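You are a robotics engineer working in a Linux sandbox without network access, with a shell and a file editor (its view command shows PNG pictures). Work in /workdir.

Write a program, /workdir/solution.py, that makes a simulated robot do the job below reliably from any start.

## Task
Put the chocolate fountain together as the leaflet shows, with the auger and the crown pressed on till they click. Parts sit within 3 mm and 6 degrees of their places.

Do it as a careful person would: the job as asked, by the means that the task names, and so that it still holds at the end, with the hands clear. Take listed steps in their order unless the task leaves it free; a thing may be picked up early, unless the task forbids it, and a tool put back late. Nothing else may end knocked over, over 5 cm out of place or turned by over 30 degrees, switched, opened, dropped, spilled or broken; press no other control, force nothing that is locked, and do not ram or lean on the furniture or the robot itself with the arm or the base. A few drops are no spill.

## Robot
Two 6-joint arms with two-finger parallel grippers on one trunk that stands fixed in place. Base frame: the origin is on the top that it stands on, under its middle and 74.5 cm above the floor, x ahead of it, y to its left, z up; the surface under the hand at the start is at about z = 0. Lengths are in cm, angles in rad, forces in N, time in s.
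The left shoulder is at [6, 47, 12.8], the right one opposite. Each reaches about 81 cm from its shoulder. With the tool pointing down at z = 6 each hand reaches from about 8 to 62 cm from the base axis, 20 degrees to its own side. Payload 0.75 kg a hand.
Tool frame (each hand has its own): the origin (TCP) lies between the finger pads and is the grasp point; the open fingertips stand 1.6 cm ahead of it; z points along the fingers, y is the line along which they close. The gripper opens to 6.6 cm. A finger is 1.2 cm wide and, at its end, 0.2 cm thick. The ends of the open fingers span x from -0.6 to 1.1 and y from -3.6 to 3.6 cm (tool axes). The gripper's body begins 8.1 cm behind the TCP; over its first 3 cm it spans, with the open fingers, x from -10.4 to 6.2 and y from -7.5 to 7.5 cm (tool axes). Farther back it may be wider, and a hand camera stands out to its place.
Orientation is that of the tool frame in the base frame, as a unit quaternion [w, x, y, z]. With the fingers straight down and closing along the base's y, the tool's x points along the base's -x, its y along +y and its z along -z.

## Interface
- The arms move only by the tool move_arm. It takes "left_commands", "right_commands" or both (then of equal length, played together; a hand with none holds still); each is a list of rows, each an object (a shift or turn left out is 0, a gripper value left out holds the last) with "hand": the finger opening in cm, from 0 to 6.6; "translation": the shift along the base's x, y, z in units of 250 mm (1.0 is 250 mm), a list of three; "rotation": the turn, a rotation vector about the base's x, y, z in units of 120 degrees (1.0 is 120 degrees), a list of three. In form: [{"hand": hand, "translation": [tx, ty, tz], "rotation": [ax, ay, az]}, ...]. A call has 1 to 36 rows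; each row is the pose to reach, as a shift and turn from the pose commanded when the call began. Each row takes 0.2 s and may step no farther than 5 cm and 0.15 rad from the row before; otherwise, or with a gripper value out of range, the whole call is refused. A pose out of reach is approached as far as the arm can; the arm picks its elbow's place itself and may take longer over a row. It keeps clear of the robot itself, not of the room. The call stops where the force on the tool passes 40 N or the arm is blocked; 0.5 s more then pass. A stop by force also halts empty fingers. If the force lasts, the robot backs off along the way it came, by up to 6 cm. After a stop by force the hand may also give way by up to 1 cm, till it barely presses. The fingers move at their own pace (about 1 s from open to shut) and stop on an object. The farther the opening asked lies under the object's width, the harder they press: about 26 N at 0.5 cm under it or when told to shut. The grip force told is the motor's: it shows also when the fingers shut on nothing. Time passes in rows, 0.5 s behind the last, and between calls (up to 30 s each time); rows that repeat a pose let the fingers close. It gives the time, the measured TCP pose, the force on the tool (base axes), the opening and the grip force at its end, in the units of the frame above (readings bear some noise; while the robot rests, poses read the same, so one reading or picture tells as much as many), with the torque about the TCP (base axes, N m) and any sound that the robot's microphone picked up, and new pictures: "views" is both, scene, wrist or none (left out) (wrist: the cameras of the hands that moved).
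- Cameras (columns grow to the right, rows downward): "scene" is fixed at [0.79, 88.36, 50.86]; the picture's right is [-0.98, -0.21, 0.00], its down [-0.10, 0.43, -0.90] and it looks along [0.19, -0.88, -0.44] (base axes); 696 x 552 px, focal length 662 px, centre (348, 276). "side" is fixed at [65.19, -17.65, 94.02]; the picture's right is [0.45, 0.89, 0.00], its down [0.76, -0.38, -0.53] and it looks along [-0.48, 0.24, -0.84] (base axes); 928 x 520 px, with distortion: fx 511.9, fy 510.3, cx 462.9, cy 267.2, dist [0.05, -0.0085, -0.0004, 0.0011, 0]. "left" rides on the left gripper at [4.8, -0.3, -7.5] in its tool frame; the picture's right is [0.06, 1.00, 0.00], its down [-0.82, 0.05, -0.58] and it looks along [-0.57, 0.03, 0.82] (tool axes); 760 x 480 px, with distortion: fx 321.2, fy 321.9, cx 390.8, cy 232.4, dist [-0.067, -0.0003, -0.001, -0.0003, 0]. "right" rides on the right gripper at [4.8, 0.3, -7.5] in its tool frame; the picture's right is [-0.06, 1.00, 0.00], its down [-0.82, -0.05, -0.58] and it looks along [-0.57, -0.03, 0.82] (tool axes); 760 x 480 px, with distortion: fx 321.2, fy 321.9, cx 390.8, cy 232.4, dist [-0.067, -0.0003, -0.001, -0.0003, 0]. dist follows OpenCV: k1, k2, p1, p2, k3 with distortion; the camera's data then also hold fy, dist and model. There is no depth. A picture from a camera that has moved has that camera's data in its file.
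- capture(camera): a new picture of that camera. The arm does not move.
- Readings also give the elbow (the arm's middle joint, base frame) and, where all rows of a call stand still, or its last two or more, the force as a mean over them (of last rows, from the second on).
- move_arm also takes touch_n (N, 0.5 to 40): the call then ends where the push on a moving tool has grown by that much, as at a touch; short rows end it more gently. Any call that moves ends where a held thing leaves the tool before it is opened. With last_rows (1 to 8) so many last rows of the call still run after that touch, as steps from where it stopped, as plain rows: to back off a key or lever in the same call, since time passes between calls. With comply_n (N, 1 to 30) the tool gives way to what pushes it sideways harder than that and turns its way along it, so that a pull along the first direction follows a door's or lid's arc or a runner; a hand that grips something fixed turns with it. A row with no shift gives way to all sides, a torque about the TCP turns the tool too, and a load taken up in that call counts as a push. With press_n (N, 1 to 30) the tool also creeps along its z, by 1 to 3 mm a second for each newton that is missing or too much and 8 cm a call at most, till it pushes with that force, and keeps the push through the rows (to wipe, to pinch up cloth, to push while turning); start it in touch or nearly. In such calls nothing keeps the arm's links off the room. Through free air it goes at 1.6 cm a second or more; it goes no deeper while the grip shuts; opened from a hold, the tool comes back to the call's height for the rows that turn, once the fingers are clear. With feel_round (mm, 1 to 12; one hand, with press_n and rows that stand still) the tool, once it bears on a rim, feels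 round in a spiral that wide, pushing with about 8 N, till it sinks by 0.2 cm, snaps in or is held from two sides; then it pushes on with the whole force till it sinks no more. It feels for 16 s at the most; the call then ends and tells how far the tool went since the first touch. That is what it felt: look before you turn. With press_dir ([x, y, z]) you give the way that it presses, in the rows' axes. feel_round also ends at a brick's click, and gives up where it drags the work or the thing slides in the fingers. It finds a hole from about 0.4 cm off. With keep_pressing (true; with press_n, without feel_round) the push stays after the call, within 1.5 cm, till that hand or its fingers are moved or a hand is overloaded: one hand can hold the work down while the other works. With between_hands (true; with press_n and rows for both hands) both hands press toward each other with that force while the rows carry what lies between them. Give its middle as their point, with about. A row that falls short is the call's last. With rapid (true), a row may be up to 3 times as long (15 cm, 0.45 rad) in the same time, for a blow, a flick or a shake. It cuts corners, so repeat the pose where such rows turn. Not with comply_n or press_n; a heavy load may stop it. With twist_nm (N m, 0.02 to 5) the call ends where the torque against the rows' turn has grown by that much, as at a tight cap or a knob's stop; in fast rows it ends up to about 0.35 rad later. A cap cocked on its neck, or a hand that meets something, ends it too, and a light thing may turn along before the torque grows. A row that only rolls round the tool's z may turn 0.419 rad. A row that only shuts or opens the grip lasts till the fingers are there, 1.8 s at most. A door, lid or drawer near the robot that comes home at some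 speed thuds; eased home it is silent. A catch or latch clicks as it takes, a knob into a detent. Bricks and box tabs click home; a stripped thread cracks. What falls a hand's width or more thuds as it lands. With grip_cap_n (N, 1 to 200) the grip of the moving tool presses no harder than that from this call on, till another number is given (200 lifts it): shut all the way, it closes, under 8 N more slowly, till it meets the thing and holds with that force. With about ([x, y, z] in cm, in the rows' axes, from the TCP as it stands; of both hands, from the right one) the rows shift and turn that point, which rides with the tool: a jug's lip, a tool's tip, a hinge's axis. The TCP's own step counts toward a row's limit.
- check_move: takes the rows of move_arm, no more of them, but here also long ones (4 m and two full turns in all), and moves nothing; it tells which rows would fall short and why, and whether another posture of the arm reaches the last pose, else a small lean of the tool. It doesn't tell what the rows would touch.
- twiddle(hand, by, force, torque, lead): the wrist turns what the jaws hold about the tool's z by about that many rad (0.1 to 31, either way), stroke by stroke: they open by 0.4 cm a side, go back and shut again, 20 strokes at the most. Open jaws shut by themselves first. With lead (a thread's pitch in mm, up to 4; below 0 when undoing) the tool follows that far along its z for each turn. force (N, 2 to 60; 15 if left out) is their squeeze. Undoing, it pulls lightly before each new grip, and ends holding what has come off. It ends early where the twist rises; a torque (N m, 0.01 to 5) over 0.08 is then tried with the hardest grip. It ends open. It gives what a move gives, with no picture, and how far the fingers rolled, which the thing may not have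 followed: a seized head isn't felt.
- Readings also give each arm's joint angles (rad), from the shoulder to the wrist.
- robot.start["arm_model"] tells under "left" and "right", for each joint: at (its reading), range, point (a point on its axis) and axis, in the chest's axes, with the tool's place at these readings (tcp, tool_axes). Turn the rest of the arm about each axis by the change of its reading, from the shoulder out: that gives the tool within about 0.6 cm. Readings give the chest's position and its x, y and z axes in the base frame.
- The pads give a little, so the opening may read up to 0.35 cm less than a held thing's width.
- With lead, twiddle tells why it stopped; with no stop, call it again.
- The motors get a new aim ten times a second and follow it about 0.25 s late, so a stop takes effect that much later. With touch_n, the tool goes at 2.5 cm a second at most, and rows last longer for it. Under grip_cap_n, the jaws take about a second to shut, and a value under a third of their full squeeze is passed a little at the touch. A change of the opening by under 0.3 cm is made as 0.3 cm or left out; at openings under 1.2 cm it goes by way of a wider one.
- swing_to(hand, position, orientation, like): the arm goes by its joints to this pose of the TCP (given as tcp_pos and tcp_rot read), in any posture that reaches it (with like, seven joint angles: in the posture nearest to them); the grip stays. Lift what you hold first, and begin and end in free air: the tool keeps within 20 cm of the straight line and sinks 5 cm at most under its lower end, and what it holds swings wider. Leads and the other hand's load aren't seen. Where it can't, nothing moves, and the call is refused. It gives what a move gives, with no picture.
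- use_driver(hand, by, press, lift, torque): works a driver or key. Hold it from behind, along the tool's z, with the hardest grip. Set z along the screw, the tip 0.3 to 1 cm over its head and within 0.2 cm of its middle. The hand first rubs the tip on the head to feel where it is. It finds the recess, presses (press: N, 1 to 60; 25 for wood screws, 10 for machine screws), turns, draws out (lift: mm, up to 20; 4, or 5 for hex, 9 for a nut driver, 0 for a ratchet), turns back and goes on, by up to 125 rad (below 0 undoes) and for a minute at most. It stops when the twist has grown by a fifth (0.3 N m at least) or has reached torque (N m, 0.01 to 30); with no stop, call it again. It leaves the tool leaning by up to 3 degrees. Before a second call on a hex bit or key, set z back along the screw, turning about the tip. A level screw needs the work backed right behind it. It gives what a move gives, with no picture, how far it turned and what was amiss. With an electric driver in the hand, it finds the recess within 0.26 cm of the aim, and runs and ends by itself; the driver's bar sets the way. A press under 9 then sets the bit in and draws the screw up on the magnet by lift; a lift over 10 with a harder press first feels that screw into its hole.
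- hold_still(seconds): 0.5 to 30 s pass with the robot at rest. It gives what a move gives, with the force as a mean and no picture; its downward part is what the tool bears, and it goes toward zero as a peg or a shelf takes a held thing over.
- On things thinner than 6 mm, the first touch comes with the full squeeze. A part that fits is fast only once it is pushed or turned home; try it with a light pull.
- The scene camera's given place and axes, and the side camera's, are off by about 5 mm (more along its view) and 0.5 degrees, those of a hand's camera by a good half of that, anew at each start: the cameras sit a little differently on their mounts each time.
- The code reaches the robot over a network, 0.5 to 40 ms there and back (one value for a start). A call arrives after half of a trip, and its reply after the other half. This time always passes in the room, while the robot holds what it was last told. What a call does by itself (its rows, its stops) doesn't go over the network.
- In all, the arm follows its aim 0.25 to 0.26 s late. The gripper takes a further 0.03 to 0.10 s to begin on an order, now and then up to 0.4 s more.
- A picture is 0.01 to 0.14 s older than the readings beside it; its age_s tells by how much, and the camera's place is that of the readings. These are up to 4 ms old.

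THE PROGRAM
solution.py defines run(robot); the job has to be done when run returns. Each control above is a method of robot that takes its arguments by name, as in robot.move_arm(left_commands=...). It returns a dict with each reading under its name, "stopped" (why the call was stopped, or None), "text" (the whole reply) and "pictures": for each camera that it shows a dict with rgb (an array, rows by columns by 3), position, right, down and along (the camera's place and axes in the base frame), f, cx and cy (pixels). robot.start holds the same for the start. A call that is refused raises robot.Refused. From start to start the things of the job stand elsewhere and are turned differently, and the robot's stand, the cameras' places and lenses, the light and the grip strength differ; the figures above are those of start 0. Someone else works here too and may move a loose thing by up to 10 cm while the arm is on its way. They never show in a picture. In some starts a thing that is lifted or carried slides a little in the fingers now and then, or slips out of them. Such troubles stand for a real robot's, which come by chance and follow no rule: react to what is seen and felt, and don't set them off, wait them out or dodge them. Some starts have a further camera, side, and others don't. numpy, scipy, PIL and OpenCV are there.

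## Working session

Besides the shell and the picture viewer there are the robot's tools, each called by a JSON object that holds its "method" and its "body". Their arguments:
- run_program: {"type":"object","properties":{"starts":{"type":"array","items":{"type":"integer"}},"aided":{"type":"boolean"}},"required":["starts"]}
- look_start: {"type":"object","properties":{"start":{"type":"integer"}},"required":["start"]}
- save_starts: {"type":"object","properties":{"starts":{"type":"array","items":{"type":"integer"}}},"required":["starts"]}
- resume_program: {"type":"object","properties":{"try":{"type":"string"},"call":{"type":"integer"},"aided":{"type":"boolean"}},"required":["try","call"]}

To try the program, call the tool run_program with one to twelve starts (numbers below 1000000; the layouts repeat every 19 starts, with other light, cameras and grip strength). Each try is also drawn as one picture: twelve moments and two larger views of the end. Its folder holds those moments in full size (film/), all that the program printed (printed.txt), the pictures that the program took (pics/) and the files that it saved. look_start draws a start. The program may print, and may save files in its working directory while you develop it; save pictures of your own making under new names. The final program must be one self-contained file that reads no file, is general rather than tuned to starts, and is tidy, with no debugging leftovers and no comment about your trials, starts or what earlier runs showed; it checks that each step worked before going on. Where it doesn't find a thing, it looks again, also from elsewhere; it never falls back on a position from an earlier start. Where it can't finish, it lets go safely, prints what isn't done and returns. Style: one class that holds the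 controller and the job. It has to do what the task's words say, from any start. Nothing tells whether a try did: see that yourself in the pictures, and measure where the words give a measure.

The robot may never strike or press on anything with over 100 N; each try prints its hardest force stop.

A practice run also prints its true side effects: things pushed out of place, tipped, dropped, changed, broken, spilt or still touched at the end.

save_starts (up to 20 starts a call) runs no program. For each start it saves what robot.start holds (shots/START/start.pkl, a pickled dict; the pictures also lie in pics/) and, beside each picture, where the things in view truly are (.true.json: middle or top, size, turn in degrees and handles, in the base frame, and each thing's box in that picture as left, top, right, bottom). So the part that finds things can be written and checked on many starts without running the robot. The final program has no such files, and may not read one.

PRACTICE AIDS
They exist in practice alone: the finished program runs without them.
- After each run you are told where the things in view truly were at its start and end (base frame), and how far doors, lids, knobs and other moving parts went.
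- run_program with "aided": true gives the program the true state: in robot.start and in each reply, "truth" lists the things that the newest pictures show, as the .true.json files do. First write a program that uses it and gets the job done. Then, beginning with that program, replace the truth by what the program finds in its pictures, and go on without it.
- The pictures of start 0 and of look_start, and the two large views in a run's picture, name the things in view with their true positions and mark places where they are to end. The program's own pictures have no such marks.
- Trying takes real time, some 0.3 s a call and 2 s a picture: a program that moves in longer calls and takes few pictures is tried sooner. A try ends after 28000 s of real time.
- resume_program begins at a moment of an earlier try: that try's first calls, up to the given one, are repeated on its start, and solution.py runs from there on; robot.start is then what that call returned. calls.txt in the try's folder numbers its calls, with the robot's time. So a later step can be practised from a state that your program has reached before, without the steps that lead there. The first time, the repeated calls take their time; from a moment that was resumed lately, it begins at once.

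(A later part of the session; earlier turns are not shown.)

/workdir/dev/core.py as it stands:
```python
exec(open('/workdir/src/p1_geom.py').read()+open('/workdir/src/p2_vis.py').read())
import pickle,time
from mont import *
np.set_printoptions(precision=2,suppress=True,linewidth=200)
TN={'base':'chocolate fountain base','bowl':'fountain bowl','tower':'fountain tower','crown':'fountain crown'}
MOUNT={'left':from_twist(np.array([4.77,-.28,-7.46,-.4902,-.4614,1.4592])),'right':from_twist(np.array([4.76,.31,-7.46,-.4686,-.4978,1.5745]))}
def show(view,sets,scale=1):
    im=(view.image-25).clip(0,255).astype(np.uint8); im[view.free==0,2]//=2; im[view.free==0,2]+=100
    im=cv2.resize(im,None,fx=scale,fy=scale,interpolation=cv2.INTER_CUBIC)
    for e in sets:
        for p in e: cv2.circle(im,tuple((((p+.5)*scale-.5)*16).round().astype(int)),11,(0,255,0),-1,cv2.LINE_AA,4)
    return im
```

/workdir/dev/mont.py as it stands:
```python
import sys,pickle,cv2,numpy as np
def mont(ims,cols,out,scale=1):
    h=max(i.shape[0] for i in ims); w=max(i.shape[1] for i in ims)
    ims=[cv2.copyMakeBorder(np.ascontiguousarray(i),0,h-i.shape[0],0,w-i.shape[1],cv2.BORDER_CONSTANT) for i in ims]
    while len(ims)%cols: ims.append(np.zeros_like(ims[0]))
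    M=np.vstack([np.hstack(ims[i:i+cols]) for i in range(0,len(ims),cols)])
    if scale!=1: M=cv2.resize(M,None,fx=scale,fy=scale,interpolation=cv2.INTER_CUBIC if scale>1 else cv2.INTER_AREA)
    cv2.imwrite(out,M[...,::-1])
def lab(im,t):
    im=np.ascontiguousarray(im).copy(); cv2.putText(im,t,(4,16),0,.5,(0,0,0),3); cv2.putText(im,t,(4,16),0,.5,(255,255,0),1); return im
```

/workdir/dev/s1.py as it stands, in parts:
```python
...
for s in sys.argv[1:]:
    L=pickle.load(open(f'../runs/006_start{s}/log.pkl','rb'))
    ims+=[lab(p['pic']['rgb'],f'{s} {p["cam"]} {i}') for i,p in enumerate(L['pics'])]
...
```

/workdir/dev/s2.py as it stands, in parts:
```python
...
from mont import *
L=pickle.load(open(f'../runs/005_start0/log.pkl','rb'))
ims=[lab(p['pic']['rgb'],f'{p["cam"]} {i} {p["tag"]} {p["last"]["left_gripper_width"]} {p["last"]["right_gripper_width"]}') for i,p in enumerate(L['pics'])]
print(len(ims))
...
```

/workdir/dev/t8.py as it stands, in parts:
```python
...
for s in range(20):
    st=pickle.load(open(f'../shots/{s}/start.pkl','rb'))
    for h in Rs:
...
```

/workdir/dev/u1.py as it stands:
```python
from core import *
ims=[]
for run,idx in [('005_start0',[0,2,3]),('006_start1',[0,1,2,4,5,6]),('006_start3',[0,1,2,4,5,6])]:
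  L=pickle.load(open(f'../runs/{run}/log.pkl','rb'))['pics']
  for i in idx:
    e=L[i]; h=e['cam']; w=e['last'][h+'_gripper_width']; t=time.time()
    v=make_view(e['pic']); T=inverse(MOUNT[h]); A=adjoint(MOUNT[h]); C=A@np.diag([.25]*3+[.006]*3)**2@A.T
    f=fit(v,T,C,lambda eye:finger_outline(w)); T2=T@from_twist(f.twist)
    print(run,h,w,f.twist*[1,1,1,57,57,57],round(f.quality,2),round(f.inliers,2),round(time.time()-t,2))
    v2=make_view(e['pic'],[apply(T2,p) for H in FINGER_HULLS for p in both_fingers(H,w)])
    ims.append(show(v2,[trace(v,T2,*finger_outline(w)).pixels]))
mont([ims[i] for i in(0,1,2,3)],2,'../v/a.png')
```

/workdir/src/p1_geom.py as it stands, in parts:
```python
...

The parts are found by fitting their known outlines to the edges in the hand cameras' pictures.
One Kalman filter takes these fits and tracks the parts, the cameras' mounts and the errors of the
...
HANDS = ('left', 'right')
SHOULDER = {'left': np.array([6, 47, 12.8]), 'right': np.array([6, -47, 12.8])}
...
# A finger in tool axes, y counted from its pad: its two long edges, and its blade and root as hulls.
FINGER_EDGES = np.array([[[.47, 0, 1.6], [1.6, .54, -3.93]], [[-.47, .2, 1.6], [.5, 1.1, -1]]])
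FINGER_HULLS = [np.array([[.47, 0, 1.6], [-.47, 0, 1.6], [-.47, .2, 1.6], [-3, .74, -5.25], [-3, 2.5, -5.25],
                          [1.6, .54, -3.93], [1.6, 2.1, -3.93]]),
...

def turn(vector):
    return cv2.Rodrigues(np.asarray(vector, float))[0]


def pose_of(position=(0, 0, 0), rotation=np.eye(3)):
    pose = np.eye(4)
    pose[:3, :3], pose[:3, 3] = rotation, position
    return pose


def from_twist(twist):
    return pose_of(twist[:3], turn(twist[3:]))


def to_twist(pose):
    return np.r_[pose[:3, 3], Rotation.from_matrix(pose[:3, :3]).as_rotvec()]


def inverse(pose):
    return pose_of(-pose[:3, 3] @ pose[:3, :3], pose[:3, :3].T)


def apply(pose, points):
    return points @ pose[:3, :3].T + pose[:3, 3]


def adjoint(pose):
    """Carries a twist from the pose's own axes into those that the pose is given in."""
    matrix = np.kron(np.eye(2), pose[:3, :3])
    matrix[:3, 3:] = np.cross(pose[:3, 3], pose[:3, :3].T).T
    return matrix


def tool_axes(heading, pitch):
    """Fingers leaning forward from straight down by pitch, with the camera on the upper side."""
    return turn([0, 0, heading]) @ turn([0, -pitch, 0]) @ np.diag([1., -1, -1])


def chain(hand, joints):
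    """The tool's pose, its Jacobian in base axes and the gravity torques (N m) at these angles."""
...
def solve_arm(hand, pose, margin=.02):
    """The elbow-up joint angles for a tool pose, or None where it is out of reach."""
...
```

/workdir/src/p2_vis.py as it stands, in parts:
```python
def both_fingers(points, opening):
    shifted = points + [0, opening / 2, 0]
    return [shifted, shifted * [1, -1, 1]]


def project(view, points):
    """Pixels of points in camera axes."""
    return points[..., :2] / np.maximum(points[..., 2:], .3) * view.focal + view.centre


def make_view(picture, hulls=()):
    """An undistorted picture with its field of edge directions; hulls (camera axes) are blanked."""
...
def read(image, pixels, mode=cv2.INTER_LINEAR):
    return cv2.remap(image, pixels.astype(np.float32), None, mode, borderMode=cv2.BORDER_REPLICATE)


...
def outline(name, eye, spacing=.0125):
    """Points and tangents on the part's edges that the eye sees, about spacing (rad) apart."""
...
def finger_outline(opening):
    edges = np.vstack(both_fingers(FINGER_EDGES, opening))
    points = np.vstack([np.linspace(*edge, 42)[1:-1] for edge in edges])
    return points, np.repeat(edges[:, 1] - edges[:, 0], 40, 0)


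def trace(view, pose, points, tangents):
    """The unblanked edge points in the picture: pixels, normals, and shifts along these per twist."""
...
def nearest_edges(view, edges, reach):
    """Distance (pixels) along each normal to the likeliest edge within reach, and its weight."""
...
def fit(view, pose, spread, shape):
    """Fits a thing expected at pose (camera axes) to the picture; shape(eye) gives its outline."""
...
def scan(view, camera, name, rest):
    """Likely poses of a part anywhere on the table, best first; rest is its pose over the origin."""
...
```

View /workdir/v/a.png

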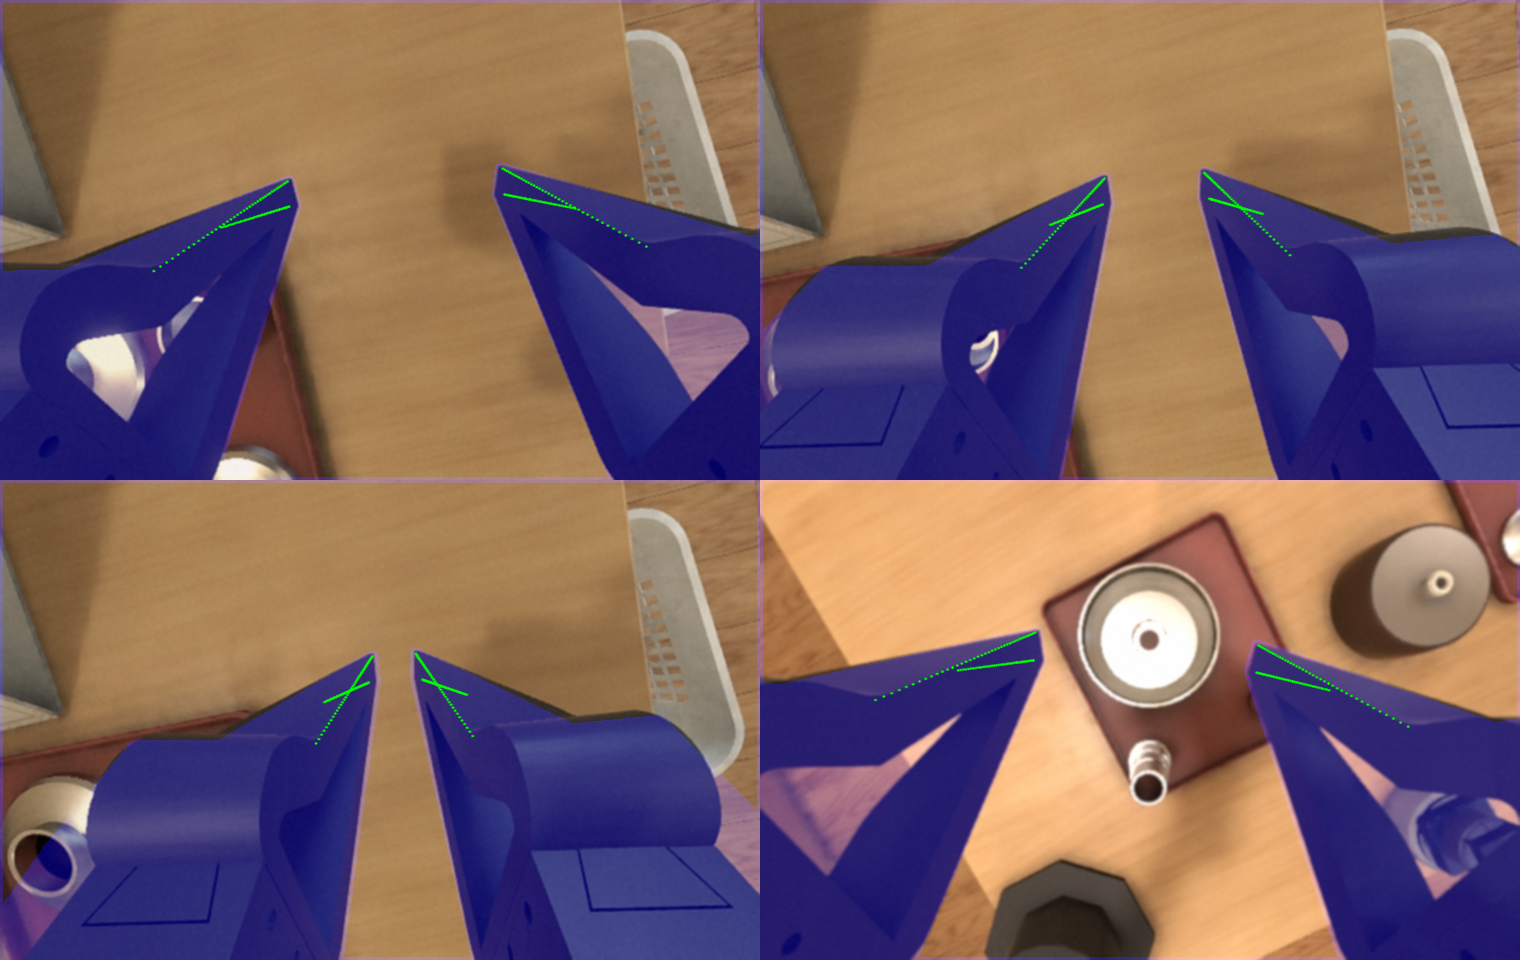

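```bash
cd /workdir/src; python3 - <<'E'
s=open('p1_geom.py').read()
s=s.replace("np.array([[[.47, 0, 1.6], [1.6, .54, -3.93]], [[-.47, .2, 1.6], [.5, 1.1, -1]]])","np.array([[[.47, .2, 1.6], [1.4, 1.76, -2.95]], [[-.47, 0, 1.6], [-2.5, .59, -3.9]]])")
s=s.replace("[[.47, 0, 1.6], [-.47, 0, 1.6], [-.47, .2, 1.6],","[[.47, 0, 1.6], [-.47, 0, 1.6], [.47, .2, 1.6],")
open('p1_geom.py','w').write(s)
E
cd ../dev; sed -i "s/('006_start3',\[0,1,2,4,5,6\])\]/*[(f'006_start{s}',[0,1,4,5]) for s in (3,4,5,6,9,10,15)]]/; s/('006_start1',\[0,1,2,4,5,6\])/('006_start1',[0,1,4,5])/" u1.py; sed -i "s/,2,'..\/v\/a.png')/,2,'..\/v\/a.png',.7)/" u1.py; python3 u1.py
```

```text
005_start0 right 6.61 [-0.09  0.13  0.7   0.01 -0.59 -0.2 ] 0.45 0.77 0.07
005_start0 right 3.01 [-0.17  0.13  0.89  0.04 -0.56 -0.15] 0.44 0.68 0.05
005_start0 right 1.29 [-0.19  0.14  0.92  0.24 -0.77 -0.14] 0.43 0.55 0.04
006_start1 left 6.6 [ 0.5  -0.1   0.48  0.19 -0.64  0.26] 0.55 0.86 0.05
006_start1 left 6.6 [ 0.51 -0.1   0.47  0.12 -0.45  0.28] 0.52 0.79 0.05
006_start1 right 6.6 [ 0.47 -0.18  0.22 -0.06 -0.63 -0.32] 0.47 0.72 0.05
006_start1 right 6.6 [ 0.47 -0.18  0.22  0.17 -0.64 -0.2 ] 0.52 0.77 0.05
006_start3 left 6.6 [-0.03  0.05  0.54 -0.   -0.78  0.08] 0.44 0.79 0.05
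006_start3 left 6.6 [-0.03  0.04  0.53 -0.06 -0.78  0.02] 0.45 0.77 0.05
006_start3 right 6.6 [ 0.13  0.18  0.45 -0.24 -0.46  0.12] 0.47 0.73 0.05
006_start3 right 6.6 [ 0.12  0.18  0.45 -0.1  -0.7   0.09] 0.47 0.75 0.05
006_start4 left 6.61 [ 0.15 -0.2   0.58  0.04 -0.62  0.27] 0.51 0.84 0.05
006_start4 left 6.61 [ 0.15 -0.2   0.58 -0.06 -0.62  0.28] 0.51 0.84 0.05
006_start4 right 6.61 [ 0.36  0.73 -0.08 -0.27 -0.79  0.75] 0.42 0.7 0.05
006_start4 right 6.61 [ 0.36  0.73 -0.08 -0.26 -0.82  0.82] 0.41 0.63 0.05
006_start5 left 6.59 [ 0.02  0.27  0.7   0.02 -0.37  0.1 ] 0.43 0.64 0.06
006_start5 left 6.59 [-0.07  0.25  0.04  0.02  0.11 -0.06] 0.32 0.52 0.05
006_start5 right 6.59 [ 0.76  0.09 -0.02 -0.07 -0.61 -0.05] 0.54 0.86 0.05
006_start5 right 6.59 [ 0.76  0.08 -0.02  0.07 -0.4  -0.08] 0.51 0.79 0.05
006_start6 left 6.59 [ 0.18 -0.03  0.49  0.09 -0.47 -0.11] 0.52 0.79 0.06
006_start6 left 6.59 [ 0.19 -0.02  0.5   0.08 -0.3  -0.01] 0.49 0.71 0.05
006_start6 right 6.59 [ 0.85  0.05 -0.2   0.06 -0.38 -0.11] 0.53 0.79 0.05
006_start6 right 6.59 [ 0.85  0.06 -0.2   0.07 -0.38 -0.  ] 0.49 0.78 0.05
006_start9 left 6.59 [ 0.48  0.01 -0.11 -0.13 -0.76  0.1 ] 0.43 0.78 0.05
006_start9 left 6.59 [ 0.48  0.01 -0.11 -0.11 -0.74  0.1 ] 0.46 0.77 0.05
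006_start9 right 6.59 [ 0.27 -0.27  0.01  0.02 -0.43  0.1 ] 0.44 0.66 0.05
006_start9 right 6.59 [ 0.26 -0.28  0.01  0.05 -0.5  -0.04] 0.45 0.66 0.05
006_start10 left 6.6 [ 0.35  0.25  0.12 -0.13 -0.62  0.45] 0.44 0.73 0.05
006_start10 left 6.6 [ 0.35  0.24  0.11 -0.23 -0.66  0.33] 0.46 0.78 0.05
006_start10 right 6.6 [ 0.3  -0.34  0.21  0.16 -0.55 -0.16] 0.47 0.84 0.05
006_start10 right 6.6 [ 0.3  -0.35  0.21  0.29 -0.78 -0.16] 0.48 0.83 0.06
006_start15 left 6.6 [ 0.27  0.18  0.14  0.06 -0.74  0.03] 0.5 0.75 0.06
006_start15 left 6.6 [ 0.27  0.19  0.14  0.04 -0.67  0.13] 0.48 0.73 0.05
006_start15 right 6.6 [ 0.15 -0.2   0.41  0.08 -0.52 -0.34] 0.47 0.71 0.05
006_start15 right 6.6 [ 0.15 -0.19  0.38  0.23 -0.65 -0.22] 0.43 0.73 0.05
```

View /workdir/v/a.png

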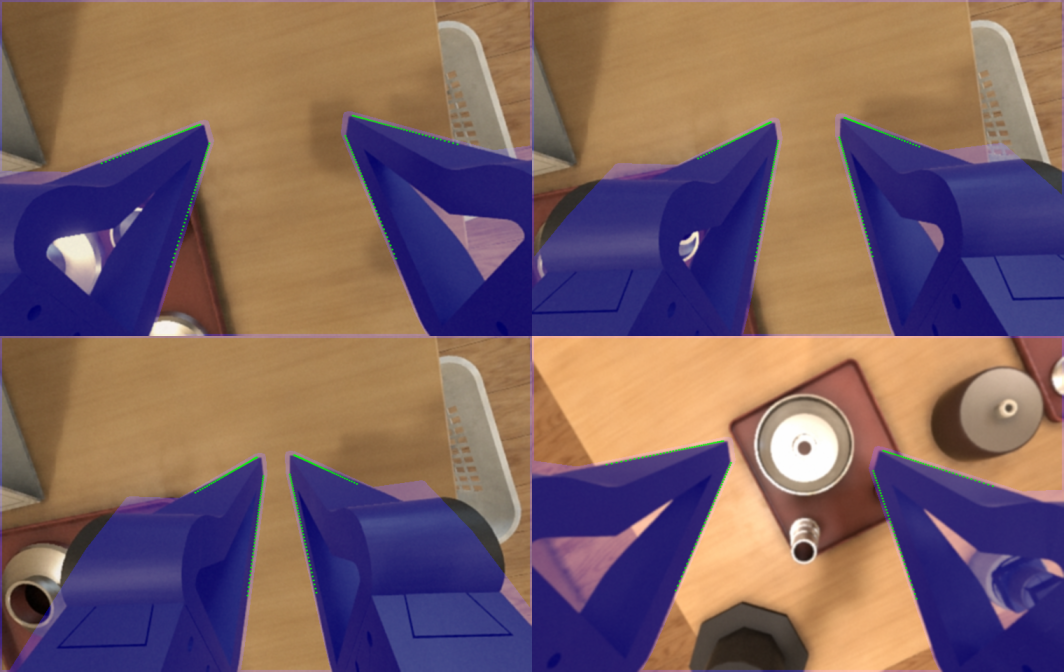

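```bash
cd /workdir/dev; cat > u2.py <<'E'
from core import *
import core
from scipy.optimize import least_squares
E0=np.array([[[.47, .2, 1.6], [1.4, 1.76, -2.95]], [[-.47, 0, 1.6], [-2.5, .59, -3.9]],[[.47,0,1.6],[-.47,0,1.6]]])
D=[]
for s in range(20):
    S=pickle.load(open(f'../shots/{s}/start.pkl','rb'))
    for h in HANDS: D.append(((s,h),h,make_view(S['pictures'][h]),S[h+'_gripper_width']))
L=pickle.load(open(f'../runs/005_start0/log.pkl','rb'))['pics']
for e in L[:4]*3: D.append(((0,'right'),'right',make_view(e['pic']),e['last']['right_gripper_width']))
for s in(1,3,4,5,6,9,10,15):
    L=pickle.load(open(f'../runs/006_start{s}/log.pkl','rb'))['pics']
    for e in (L[0],L[2],L[4],L[6]): D.append(((s,e['cam']),e['cam'],make_view(e['pic']),e['last'][e['cam']+'_gripper_width']))
keys=sorted({d[0] for d in D})
def pts(E,w):
    ed=np.vstack(both_fingers(E,w)); n=[30,30,8]*2
    return np.vstack([np.linspace(*e,k+4)[2:-2] for e,k in zip(ed,n)]),np.repeat(ed[:,1]-ed[:,0],n,0)
X={}
for k,h,v,w in D:
    A=adjoint(MOUNT[h]); C=A@np.diag([.3]*3+[.008]*3)**2@A.T
    f=fit(v,inverse(MOUNT[h]),C,lambda e:pts(E0,w)); X[k]=to_twist(inverse(MOUNT[h])@inverse(from_twist(f.twist))@MOUNT[h])
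x=np.r_[np.zeros(18),np.concatenate([X[k] for k in keys])]
for it in range(4):
    O=[]
    for k,h,v,w in D:
        i=keys.index(k); T=inverse(MOUNT[h]@from_twist(x[18+6*i:24+6*i])); e=trace(v,T,*pts(E0+x[:18].reshape(3,2,3),w))
        if e.share<1: continue
        d,wt=nearest_edges(v,e,5 if it<2 else 3); O.append((i,h,v,w,e.pixels+d[:,None]*e.normals,e.normals,wt))
    def res(x):
        E=E0+x[:18].reshape(3,2,3)
        r=[((project(v,apply(inverse(MOUNT[h]@from_twist(x[18+6*i:24+6*i])),pts(E,w)[0]))-uv)*n).sum(1)*wt for i,h,v,w,uv,n,wt in O]
        r=np.concatenate(r); r=np.sign(r)*np.sqrt(np.log1p((r/.7)**2))*.7
        return np.r_[r,x[:18]/.2,(x[18:].reshape(-1,6)/([.25]*3+[.006]*3)).ravel()]
    r=least_squares(res,x,max_nfev=6); x=r.x; print(np.sqrt(np.mean(r.fun[:-18-6*len(keys)]**2)))
print((E0+x[:18].reshape(3,2,3)).round(3).tolist())
M=x[18:].reshape(-1,6)*[1,1,1,57,57,57]; print(M.mean(0),M.std(0),abs(M).max(0)); print(r.fun[:-18-6*len(keys)].reshape(len(O),-1).mean(0))
print(M[keys.index((0,'right'))])
E
time python3 u2.py
```

```text
0.20689788369163364
0.22350560167016728
0.20984188431647072
0.21220664524547644
[[[0.781, 0.21, 1.671], [1.686, 2.083, -2.755]], [[-0.22, 0.008, 1.512], [-2.22, 0.565, -4.011]], [[0.465, -0.012, 1.639], [-0.463, 0.008, 1.551]]]
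[-0.03  0.03  0.02 -0.02  0.04  0.01] [0.23 0.16 0.35 0.13 0.26 0.2 ] [0.85 0.41 0.78 0.32 0.85 0.69]
[-0.03 -0.01 -0.03 -0.04 -0.02 -0.03  0.01 -0.01 -0.01 -0.05 -0.02  0.   -0.03 -0.02  0.02 -0.01  0.01 -0.01  0.01 -0.03 -0.02 -0.03 -0.01 -0.03 -0.04  0.01 -0.01 -0.04 -0.07 -0.06  0.03  0.03  0.
  0.02  0.02 -0.    0.    0.01  0.02  0.03  0.01  0.04  0.03 -0.03 -0.03 -0.   -0.   -0.01  0.02  0.02 -0.01  0.02 -0.03  0.    0.01  0.05  0.02  0.03  0.    0.03 -0.24 -0.13  0.05  0.21  0.31  0.31
 -0.18 -0.8   0.02  0.02  0.01 -0.   -0.03 -0.01 -0.01  0.02 -0.    0.02  0.    0.04  0.03  0.    0.01  0.01 -0.02  0.   -0.01  0.   -0.01 -0.    0.    0.01 -0.01 -0.   -0.01 -0.02 -0.01 -0.02  0.01
 -0.01  0.01 -0.03 -0.01 -0.05 -0.03  0.    0.   -0.02  0.03  0.01  0.01 -0.01  0.02  0.03  0.03 -0.03 -0.02 -0.03 -0.01  0.01  0.    0.01  0.04  0.02 -0.02  0.01 -0.01 -0.03  0.16  0.04 -0.08 -0.2
 -0.32 -0.33  0.2   0.83]
[-0.14 -0.06 -0.55  0.09 -0.15  0.15]
real	0m59.358s
user	1m7.474s
sys	0m1.319s
```

```bash
cd /workdir/src; python3 - <<'E'
import re
s=open('p1_geom.py').read()
a=s.index('FINGER_EDGES ='); b=s.index('\n\ndef turn')
s=s[:a]+'''FINGER_EDGES = np.array([[[.795, .24, 1.6], [1.686, 2.083, -2.755]], [[-.22, .008, 1.512], [-2.22, .565, -4.011]]])
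FINGER_HULLS = [np.array([[.8, 0, 1.6], [-.2, 0, 1.6], [.8, .24, 1.6], [-2.7, .7, -5.3], [-2.7, 2.5, -5.3],
                          [1.9, .54, -3.9], [1.9, 2.55, -3.9]]),
                np.array([[1.9, .54, -3.9], [1.9, 2.55, -3.9], [2.25, .72, -4.5], [2.35, 3, -4.8],
                          [2.4, 3.1, -5.8], [2.1, 3.1, -8], [2.1, .8, -8], [-2.7, .7, -5.3], [-2.7, .9, -8]])]
'''+s[b:]
open('p1_geom.py','w').write(s)
E
cd ../dev; cat >> core.py <<'E'
def reading(last,h):
    q=last[h+'_tcp_rot']; return pose_of(last[h+'_tcp_pos'],Rotation.from_quat([*q[1:],q[0]]).as_matrix())
def prep(e):
    h=e['cam']; w=e['last'][h+'_gripper_width']; v=make_view(e['pic']); T=inverse(MOUNT[h]); A=adjoint(MOUNT[h]); C=A@np.diag([.25,.25,.4]+[.006]*3)**2@A.T
    f=fit(v,T,C,lambda eye:finger_outline(w)); T=T@from_twist(f.twist)
    return make_view(e['pic'],[apply(T,p) for H in FINGER_HULLS for p in both_fingers(H,w)]),reading(e['last'],h)@inverse(T),f
E
cat > u3.py <<'E'
from core import *
import sys
ims=[]
for s in sys.argv[1:]:
  L=pickle.load(open(f'../runs/006_start{s}/log.pkl','rb'))['pics']; TR=L[-1]['truth']
  for i,e in enumerate(L):
    if i in(2,6): continue
    v,cam,f=prep(e); sets=[]; out=f'{s} {i} fing {f.quality:.2f}'; t0=time.time()
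    for name in (['base','bowl','tower','auger'] if e['cam']=='left' else ['base','large tier','middle tier','small tier','crown']):
        t=TR[TN.get(name,name)]; R=[]
        for g in scan(v,cam,name,pose_of([0,0,.3 if name!='base' else 0]))[:5]:
          for spin in (np.arange(6)*np.pi/3 if name=='auger' else [0]):
            T=inverse(cam)@g@from_twist(np.r_[0,0,0,0,0,spin]); A=adjoint(inverse(T))
            C=np.diag([.3,.3,.6,.05,.05,.3 if name=='auger' else .01])**2; d=inverse(T)[:3,3]; C[:3,:3]+=np.outer(d,d)*.025**2
            f=fit(v,T,C,lambda eye:outline(name,eye))
            if f.count: R.append((f.quality*f.share**.5,f,T@from_twist(f.twist)))
        R.sort(key=lambda r:-r[0])
        good=[r for r in R if np.linalg.norm((cam@r[2])[:2,3]-t['centre'][:2])<4.5]; bad=[r for r in R if not any(r is g for g in good)]
        fm=lambda r:f'{r[0][1].quality:.2f}/{r[0][1].inliers:.2f}/{r[0][1].share:.1f}' if r else '     -       '
        out+=f' | {name[:5]} {fm(good)} x {fm(bad)}'
        if R: sets.append(trace(v,R[0][2],*outline(name,inverse(R[0][2])[:3,3])).pixels)
    print(out,round(time.time()-t0,1)); ims.append(show(v,sets))
mont(ims[:6],3,'../v/a.png',.85)
E
time python3 u3.py 1 3 4
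```

```text
1 0 fing 0.57 | base 0.55/0.77/1.0 x 0.45/0.79/1.0 | bowl 0.41/0.59/1.0 x 0.16/0.12/1.0 | tower 0.32/0.58/1.0 x 0.14/0.12/1.0 | auger      -        x 0.21/0.40/1.0 2.4
1 1 fing 0.55 | base 0.54/0.67/0.9 x 0.37/0.38/0.6 | bowl 0.41/0.58/0.5 x 0.27/0.24/0.8 | tower 0.25/0.50/1.0 x 0.16/0.08/1.0 | auger 0.29/0.59/1.0 x 0.11/0.27/1.0 2.3
1 3 fing 0.57 | base 0.54/0.77/0.8 x 0.30/0.34/1.0 | bowl 0.43/0.69/0.9 x 0.14/0.12/1.0 | tower 0.31/0.56/1.0 x 0.13/0.14/1.0 | auger      -        x 0.21/0.44/1.0 2.2
1 4 fing 0.51 | base 0.45/0.56/0.7 x 0.36/0.33/0.5 | large 0.36/0.43/0.9 x 0.26/0.18/0.7 | middl 0.35/0.45/1.0 x 0.30/0.50/1.0 | small 0.33/0.55/1.0 x 0.20/0.34/1.0 | crown 0.32/0.62/0.7 x 0.26/0.35/1.0 2.2
1 5 fing 0.58 | base 0.54/0.87/1.0 x 0.40/0.30/0.5 | large      -        x 0.38/0.45/0.6 | middl 0.32/0.56/0.6 x 0.25/0.20/1.0 | small 0.35/0.49/1.0 x 0.25/0.30/1.0 | crown      -        x 0.23/0.30/1.0 2.1
1 7 fing 0.55 | base 0.50/0.76/0.7 x 0.35/0.26/0.6 | large 0.38/0.53/1.0 x 0.25/0.21/1.0 | middl 0.35/0.40/1.0 x 0.23/0.22/1.0 | small 0.38/0.48/1.0 x 0.23/0.27/1.0 | crown 0.37/0.67/1.0 x 0.31/0.32/1.0 2.2
3 0 fing 0.48 | base 0.49/0.84/1.0 x 0.26/0.43/0.8 | bowl 0.39/0.81/0.8 x 0.18/0.14/1.0 | tower 0.30/0.63/1.0 x 0.17/0.15/1.0 | auger 0.29/0.63/1.0 x 0.21/0.33/1.0 2.2
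3 1 fing 0.49 | base 0.49/0.86/1.0 x 0.14/0.21/0.9 | bowl      -        x 0.17/0.13/1.0 | tower      -        x 0.17/0.13/1.0 | auger 0.29/0.66/1.0 x      -        2.1
3 3 fing 0.52 | base 0.50/0.88/1.0 x 0.22/0.36/1.0 | bowl 0.40/0.78/1.0 x 0.15/0.11/1.0 | tower 0.29/0.66/1.0 x 0.20/0.20/0.9 | auger 0.26/0.42/0.8 x 0.31/0.59/1.0 2.2
3 4 fing 0.53 | base 0.48/0.77/0.8 x 0.21/0.40/0.7 | large 0.35/0.67/1.0 x 0.21/0.13/1.0 | middl 0.33/0.44/1.0 x 0.19/0.24/1.0 | small 0.31/0.60/0.7 x 0.22/0.26/1.0 | crown 0.35/0.78/1.0 x 0.29/0.31/1.0 2.1
3 5 fing 0.52 | base 0.49/0.63/1.0 x 0.18/0.18/1.0 | large 0.34/0.53/0.4 x 0.21/0.23/1.0 | middl 0.33/0.58/1.0 x 0.28/0.54/1.0 | small 0.31/0.53/1.0 x 0.30/0.56/1.0 | crown      -        x 0.32/0.61/1.0 2.1
3 7 fing 0.52 | base 0.51/0.80/0.9 x 0.19/0.14/1.0 | large 0.34/0.74/1.0 x 0.21/0.15/1.0 | middl 0.34/0.69/1.0 x 0.20/0.27/1.0 | small 0.32/0.54/0.7 x 0.24/0.36/1.0 | crown 0.35/0.78/1.0 x 0.32/0.39/1.0 2.2
4 0 fing 0.54 | base 0.50/0.79/0.9 x 0.42/0.85/1.0 | bowl 0.42/0.79/1.0 x 0.20/0.19/0.8 | tower 0.27/0.57/1.0 x 0.27/0.45/1.0 | auger      -        x 0.12/0.17/1.0 2.1
4 1 fing 0.55 | base 0.54/0.68/1.0 x 0.32/0.40/0.8 | bowl 0.41/0.78/0.7 x 0.19/0.18/1.0 | tower      -        x 0.29/0.35/0.5 | auger 0.03/0.05/1.0 x 0.15/0.34/1.0 2.2
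4 3 fing 0.50 | base 0.52/0.78/0.7 x 0.28/0.37/0.9 | bowl 0.41/0.82/0.9 x 0.14/0.14/0.9 | tower 0.28/0.57/0.8 x 0.16/0.19/1.0 | auger      -        x 0.17/0.13/1.0 2.0
4 4 fing 0.46 | base 0.41/0.78/1.0 x 0.35/0.25/0.5 | large 0.31/0.44/0.9 x 0.30/0.26/0.7 | middl 0.29/0.72/0.7 x 0.18/0.25/1.0 | small 0.31/0.61/1.0 x 0.25/0.38/0.6 | crown      -        x 0.31/0.63/0.5 2.1
4 5 fing 0.48 | base 0.48/0.86/0.9 x 0.30/0.28/0.6 | large      -        x 0.23/0.29/0.9 | middl      -        x 0.28/0.49/1.0 | small 0.30/0.71/1.0 x 0.23/0.42/1.0 | crown      -        x 0.22/0.39/1.0 2.2
4 7 fing 0.49 | base 0.46/0.84/1.0 x 0.30/0.27/0.6 | large 0.32/0.73/1.0 x 0.29/0.30/1.0 | middl 0.32/0.67/1.0 x 0.21/0.25/1.0 | small 0.35/0.71/1.0 x 0.19/0.37/1.0 | crown 0.32/0.76/1.0 x 0.25/0.41/1.0 2.2
real	0m41.250s
user	1m3.137s
sys	0m0.195s
```

View /workdir/v/a.png

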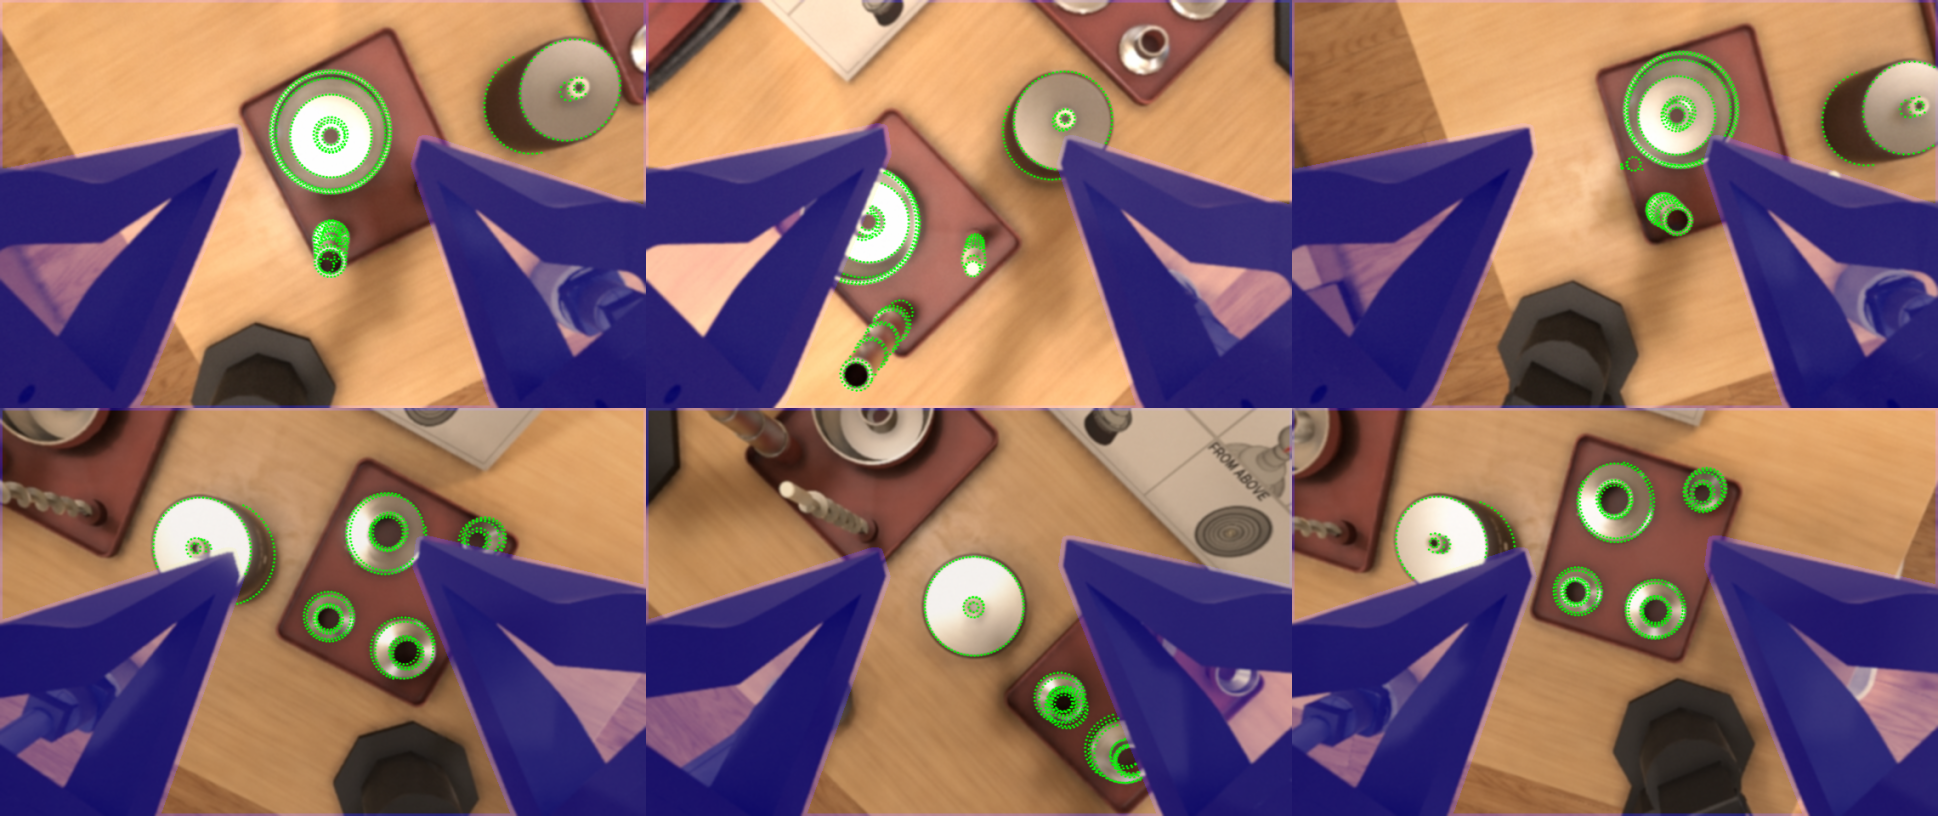

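```bash
cd /workdir/dev; python3 t5.py | cut -c1-260 | awk 'NR<=13 || NR%3==0'; python3 - <<'E'
import pickle
L=pickle.load(open('../runs/006_start1/log.pkl','rb'))
print({k:v for k,v in L['pics'][0]['pic'].items() if k!='rgb'}); print(L['moves'][3]['last']['text']); print(L['moves'][3]['last'].keys())
E
```

```text
right dq rms [0.11 0.07 0.06] [0.09 0.2  0.16] mount [ 0.29  1.05 -0.46] [-0.08  0.07 14.04] dq [ -0.8    0.46  -0.1    1.07   0.82 -10.46] rest []
right dq+base rms [0.09 0.04 0.06] [0.09 0.15 0.16] mount [ 0.36  0.04 -0.48] [-0.05  0.05  1.75] dq [-0.55  0.32  0.03  1.05  0.84  2.05] rest [13.58 -3.07 -2.63]
right dq+base+sag rms [0.08 0.06 0.05] [0.1  0.14 0.14] mount [ 0.35  0.22 -0.45] [-0.03  0.08  4.04] dq [-0.53  0.13 -0.56  1.05  0.9  -0.23] rest [14.35 -2.08 -3.78  0.01  0.18  0.23  0.33]
right dq2 rms [0.11 0.07 0.06] [0.09 0.15 0.17] mount [ 0.36 -0.05 -0.41] [-0.06  0.04  0.56] dq [-0.56  0.26  0.12  1.02  0.82  3.25] rest [-0.25  0.04 -0.09 -0.02 -0.21  0.  ]
right dq2+sag rms [0.1  0.08 0.05] [0.1  0.14 0.15] mount [ 0.34  0.27 -0.36] [-0.04  0.08  4.47] dq [-0.55 -0.07 -0.59  1.03  0.9  -0.67] rest [-0.25  0.25 -0.27 -0.03 -0.27  0.    0.01  0.27  0.32  0.26]
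right dq2+sag+base rms [0.06 0.04 0.05] [0.09 0.14 0.15] mount [ 0.37  0.11 -0.31] [-0.03  0.07  2.7 ] dq [-0.56 -0.06 -0.38  1.03  0.93  1.09] rest [  0.15   0.18  -0.14   0.6   -0.18  -0.    20.19 -12.24   3.64   0.02   0.18   0.18   0.3 ]
left dq rms [0.11 0.12 0.1 ] [0.04 0.05 0.06] mount [ 0.63  0.24 -0.62] [-0.18 -0.08  2.15] dq [ 1.2   1.07 -0.48 -0.47  1.71 -2.24] rest []
left dq+base rms [0.05 0.04 0.06] [0.05 0.06 0.05] mount [ 0.56 -0.8  -0.63] [ 0.03 -0.13 -9.74] dq [ 0.25  0.5  -0.28 -0.27  2.17  8.79] rest [32.49  0.56 -8.11]
left dq+base+sag rms [0.05 0.04 0.03] [0.04 0.05 0.06] mount [ 0.55 -0.43 -0.43] [ 0.   -0.06 -5.54] dq [ 0.19  0.37 -2.18 -0.29  2.26  4.5 ] rest [33.58  0.54  1.75 -0.    0.56 -0.54 -0.13]
left dq2 rms [0.07 0.1  0.11] [0.03 0.04 0.03] mount [ 0.64  0.16 -0.74] [-0.22 -0.08  2.26] dq [ 1.25  0.4  -0.23 -0.52  2.15 -2.24] rest [-0.59  0.68  0.04  1.01 -0.75 -0.  ]
left dq2+sag rms [0.07 0.1  0.05] [0.06 0.07 0.03] mount [ 0.63 -0.03 -0.68] [-0.17 -0.09  0.56] dq [ 1.42 -0.65 -3.15 -0.47  2.42 -0.37] rest [-0.86  1.62 -0.88  1.23 -1.1  -0.   -0.04  1.14  1.14 -1.39]
left dq2+sag+base rms [0.04 0.03 0.03] [0.02 0.05 0.03] mount [ 0.54 -0.14 -0.46] [-0.17 -0.25 -1.23] dq [ 1.45 -0.52 -2.05 -0.5   2.66  1.44] rest [-1.28  0.73 -0.8  -0.25 -0.23 -0.   41.29  9.15 -9.33  0.01  0.71  0.56 -1.99]

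r qc-qm mrad [  2.4  -9.5  25.  -12.8 -21.1  -5.1] tau [-0.06  0.18 -2.14  0.04 -1.24  0.02] g [ 3.03  3.27 -0.01 -0.  ]
r qc-qm mrad [ 15.4  29.    5.8 -23.7 -30.7  26.7] tau [-0.03 -0.97 -1.27  0.03  0.02  0.02] g [ 2.92  2.91 -0.01  0.  ]
r qc-qm mrad [ 20.7   9.4 -10.3 -44.4 -20.   49.6] tau [ 0.16  1.75  1.43  0.11 -0.    0.05] g [ 3.07  3.38 -0.02  0.3 ]
r qc-qm mrad [  6.   14.1  -1.1 -30.  -18.4  25.6] tau [ 0.14 -1.99 -1.66 -0.04 -0.35 -0.05] g [ 6.57  3.5  -0.01  0.31]
r qc-qm mrad [ -8.3  17.4  24.4 -48.5 -68.3  44. ] tau [-0.14 -1.66 -1.67 -0.19 -0.21  0.01] g [3.87 3.11 0.13 0.26]
r qc-qm mrad [ -9.2  19.4  17.3 -44.2 -59.9  48.4] tau [-0.06 -1.44 -1.34 -0.07 -0.17  0.08] g [3.95 3.11 0.13 0.27]
r qc-qm mrad [ -7.7   5.5  18.3  11.4 -49.7 -10.5] tau [-0.04 -1.6  -1.07 -0.05 -0.08  0.05] g [7.1  3.67 0.14 0.35]
l qc-qm mrad [-13.2  -3.2  -8.3  14.2  -3.5 -15.2] tau [ 0.31  1.06  1.24  0.26 -0.26  0.01] g [ 2.85  3.42  0.01 -0.01]
l qc-qm mrad [ -8.7   3.   -1.   10.7  -1.  -10.1] tau [-0.03  0.23  1.64 -0.01  0.5   0.02] g [2.06 3.27 0.01 0.  ]
l qc-qm mrad [  2.  -19.1   9.2   3.  -35.   -1.3] tau [-0.18  1.65  1.38 -0.29 -0.34  0.07] g [ 2.3   3.67 -0.33  0.2 ]
l qc-qm mrad [ 16.9 -16.4  18.8 -17.6 -26.9  16.1] tau [-0.28 -0.56 -2.57  0.21 -1.6   0.04] g [ 1.64  3.64 -0.15  0.32]
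r qc-qm mrad [   7.    11.5  -25.6  209.6   -8.6 -201.5] tau [-2.21 -1.9   0.66  0.01 -0.22 -0.04] g [ 8.23  3.69 -0.03 -0.63]
{'position': array([30.64, 22.77, 39.09]), 'right': array([-0.4465, -0.8948,  0.0092]), 'down': array([-0.888 ,  0.4443,  0.1184]), 'along': array([-0.11  ,  0.0447, -0.993 ]), 'f': 321.2, 'cx': 390.8, 'cy': 232.4, 'fy': 321.9, 'dist': array([-0.067 , -0.0003, -0.001 , -0.0003,  0.    ]), 'model': 'radial', 'age_s': 0.086}
time: 10.2
left_tcp_pos: [30.07, 22.94, 30.23]
left_tcp_rot: [0.053, 0.937, -0.249, 0.238]
left_wrist_force: [4.3, -4.9, 3.7]
left_mean force: [4.46, -5.22, 5.05]
left_wrist_torque: [-0.03, 0.11, 0.01]
left_gripper_width: 6.6
left_gripper_force: 0.2
left_joint angles: [0.899, -0.342, 0.0, 1.752, -0.202, 1.279, -2.747]
left_elbow: [3.21, 50.46, 43.09]
right_tcp_pos: [25.09, -23.63, 30.18]
right_tcp_rot: [-0.005, -0.001, 1.0, -0.007]
right_wrist_force: [2.8, 4.6, 1.4]
right_mean force: [3.49, 4.72, 2.29]
right_wrist_torque: [0.12, -0.09, -0.02]
right_gripper_width: 6.6
right_gripper_force: 0.1
right_joint angles: [0.887, -0.152, 0.0, 1.494, 0.0, 1.819, 0.885]
right_elbow: [6.81, -46.0, 43.41]
left joints allow a turn about the tool's z of: [0.175, -5.76]
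chest position: [-0.02, 0.01, 12.8]
chest axes: [[1.0, 0.0, 0.0], [0.0, 1.0, 0.0], [0.0, 0.0, 1.0]]
dict_keys(['stopped', 'text', 'time', 'left_tcp_pos', 'left_tcp_rot', 'left_wrist_force', 'left_mean force', 'left_wrist_torque', 'left_gripper_width', 'left_gripper_force', 'left_joint angles', 'left_elbow', 'right_tcp_pos', 'right_tcp_rot', 'right_wrist_force', 'right_mean force', 'right_wrist_torque', 'right_gripper_width', 'right_gripper_force', 'right_joint angles', 'right_elbow', "left joints allow a turn about the tool's z of", 'chest position', 'chest axes', 'truth'])
```

```bash
cd /workdir/dev; cat > u4.py <<'E'
from core import *
e=pickle.load(open(f'../runs/006_start3/log.pkl','rb'))['pics'][4]
v,cam,f=prep(e); rng=np.random.default_rng(1)
G=np.mgrid[0:49:2,-48:19:2].reshape(2,-1).T.astype(float)
G=G[(np.hypot(*(G-[6,-47]).T)>12)&(np.hypot(*G.T)>10)&((G[:,1]<2)|((G[:,0]>12)&(G[:,0]<44)))]
wt=np.where((G[:,0]<44)&(G[:,1]>-43)&(G[:,1]<10),1,.3)
def vis(T,P):
    X=apply(inverse(T@MOUNT['right']),np.c_[G,0*G[:,0]][:,None]+P); uv=project(v,X).round().astype(int)
    return (v.free[uv[...,1].clip(0,479),uv[...,0].clip(0,759)]*(np.linalg.norm(X,axis=2)<52)).mean(1)
ring=lambda r,z:np.c_[r*np.cos(np.arange(8)*np.pi/4),r*np.sin(np.arange(8)*np.pi/4),np.full(8,z)]
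TW=np.vstack([ring(2,0),ring(2,6),ring(1.5,13)]); FL=np.vstack([ring(4,0),ring(2,2)])
C=[]
while len(C)<3000:
    x,y,off,pi=rng.integers(12,39),rng.integers(-44,-3),rng.integers(3,17)*5,rng.integers(3,9)*5
    if np.hypot(x,y)<24: continue
    T=pose_of([x,y,30],tool_axes(np.arctan2(y+47,x-6)-np.radians(off),np.radians(pi))); q=solve_arm('right',T,.12)
    if q is None or np.hypot(*(chain('right',q).points[4]-SHOULDER['right'])[:2])<12: continue
    C.append(((x,y,off,pi),np.r_[(vis(T,TW)>.8)*(G[:,1]<0),vis(T,FL)>.8].astype(float)))
V=np.array([c[1] for c in C]); W=np.r_[wt*(G[:,1]<0),wt]
val=lambda S:(np.interp(S,[0,1,2,3],[0,.45,.95,1])*W).sum(-1)/W.sum()
for n in(5,6,7):
    best=(0,)
    for rep in range(4):
        I=list(rng.integers(0,len(C),n))
        for it in range(3):
            for k in range(n): I[k]=val(V[I].sum(0)-V[I[k]]+V).argmax()
        best=max(best,(val(V[I].sum(0)),I))
    S=V[best[1]].sum(0); print(n,best[0],[(W*(S>=k)).sum()/W.sum() for k in(1,2)],sorted([tuple(map(int,C[i][0])) for i in best[1]],key=lambda c:np.arctan2(c[1]+47,c[0]-6)))
E
python3 u4.py
```

```text
5 0.9587651209677419 [np.float64(0.9951612903225806), np.float64(0.9565524193548386)] [(31, -39, 15, 35), (28, -23, 15, 20), (29, -20, 45, 20), (30, -17, 80, 20), (24, -4, 20, 35)]
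6 0.9781905241935485 [np.float64(0.9975806451612903), np.float64(0.9794354838709677)] [(35, -41, 15, 25), (34, -24, 25, 20), (30, -17, 80, 20), (20, -24, 35, 20), (23, -17, 45, 25), (23, -9, 25, 40)]
7 0.9913709677419354 [np.float64(0.9996975806451612), np.float64(0.9944556451612904)] [(38, -41, 20, 20), (31, -39, 15, 35), (28, -24, 60, 20), (26, -22, 15, 20), (31, -4, 55, 20), (25, -9, 15, 40), (22, -14, 40, 25)]
```

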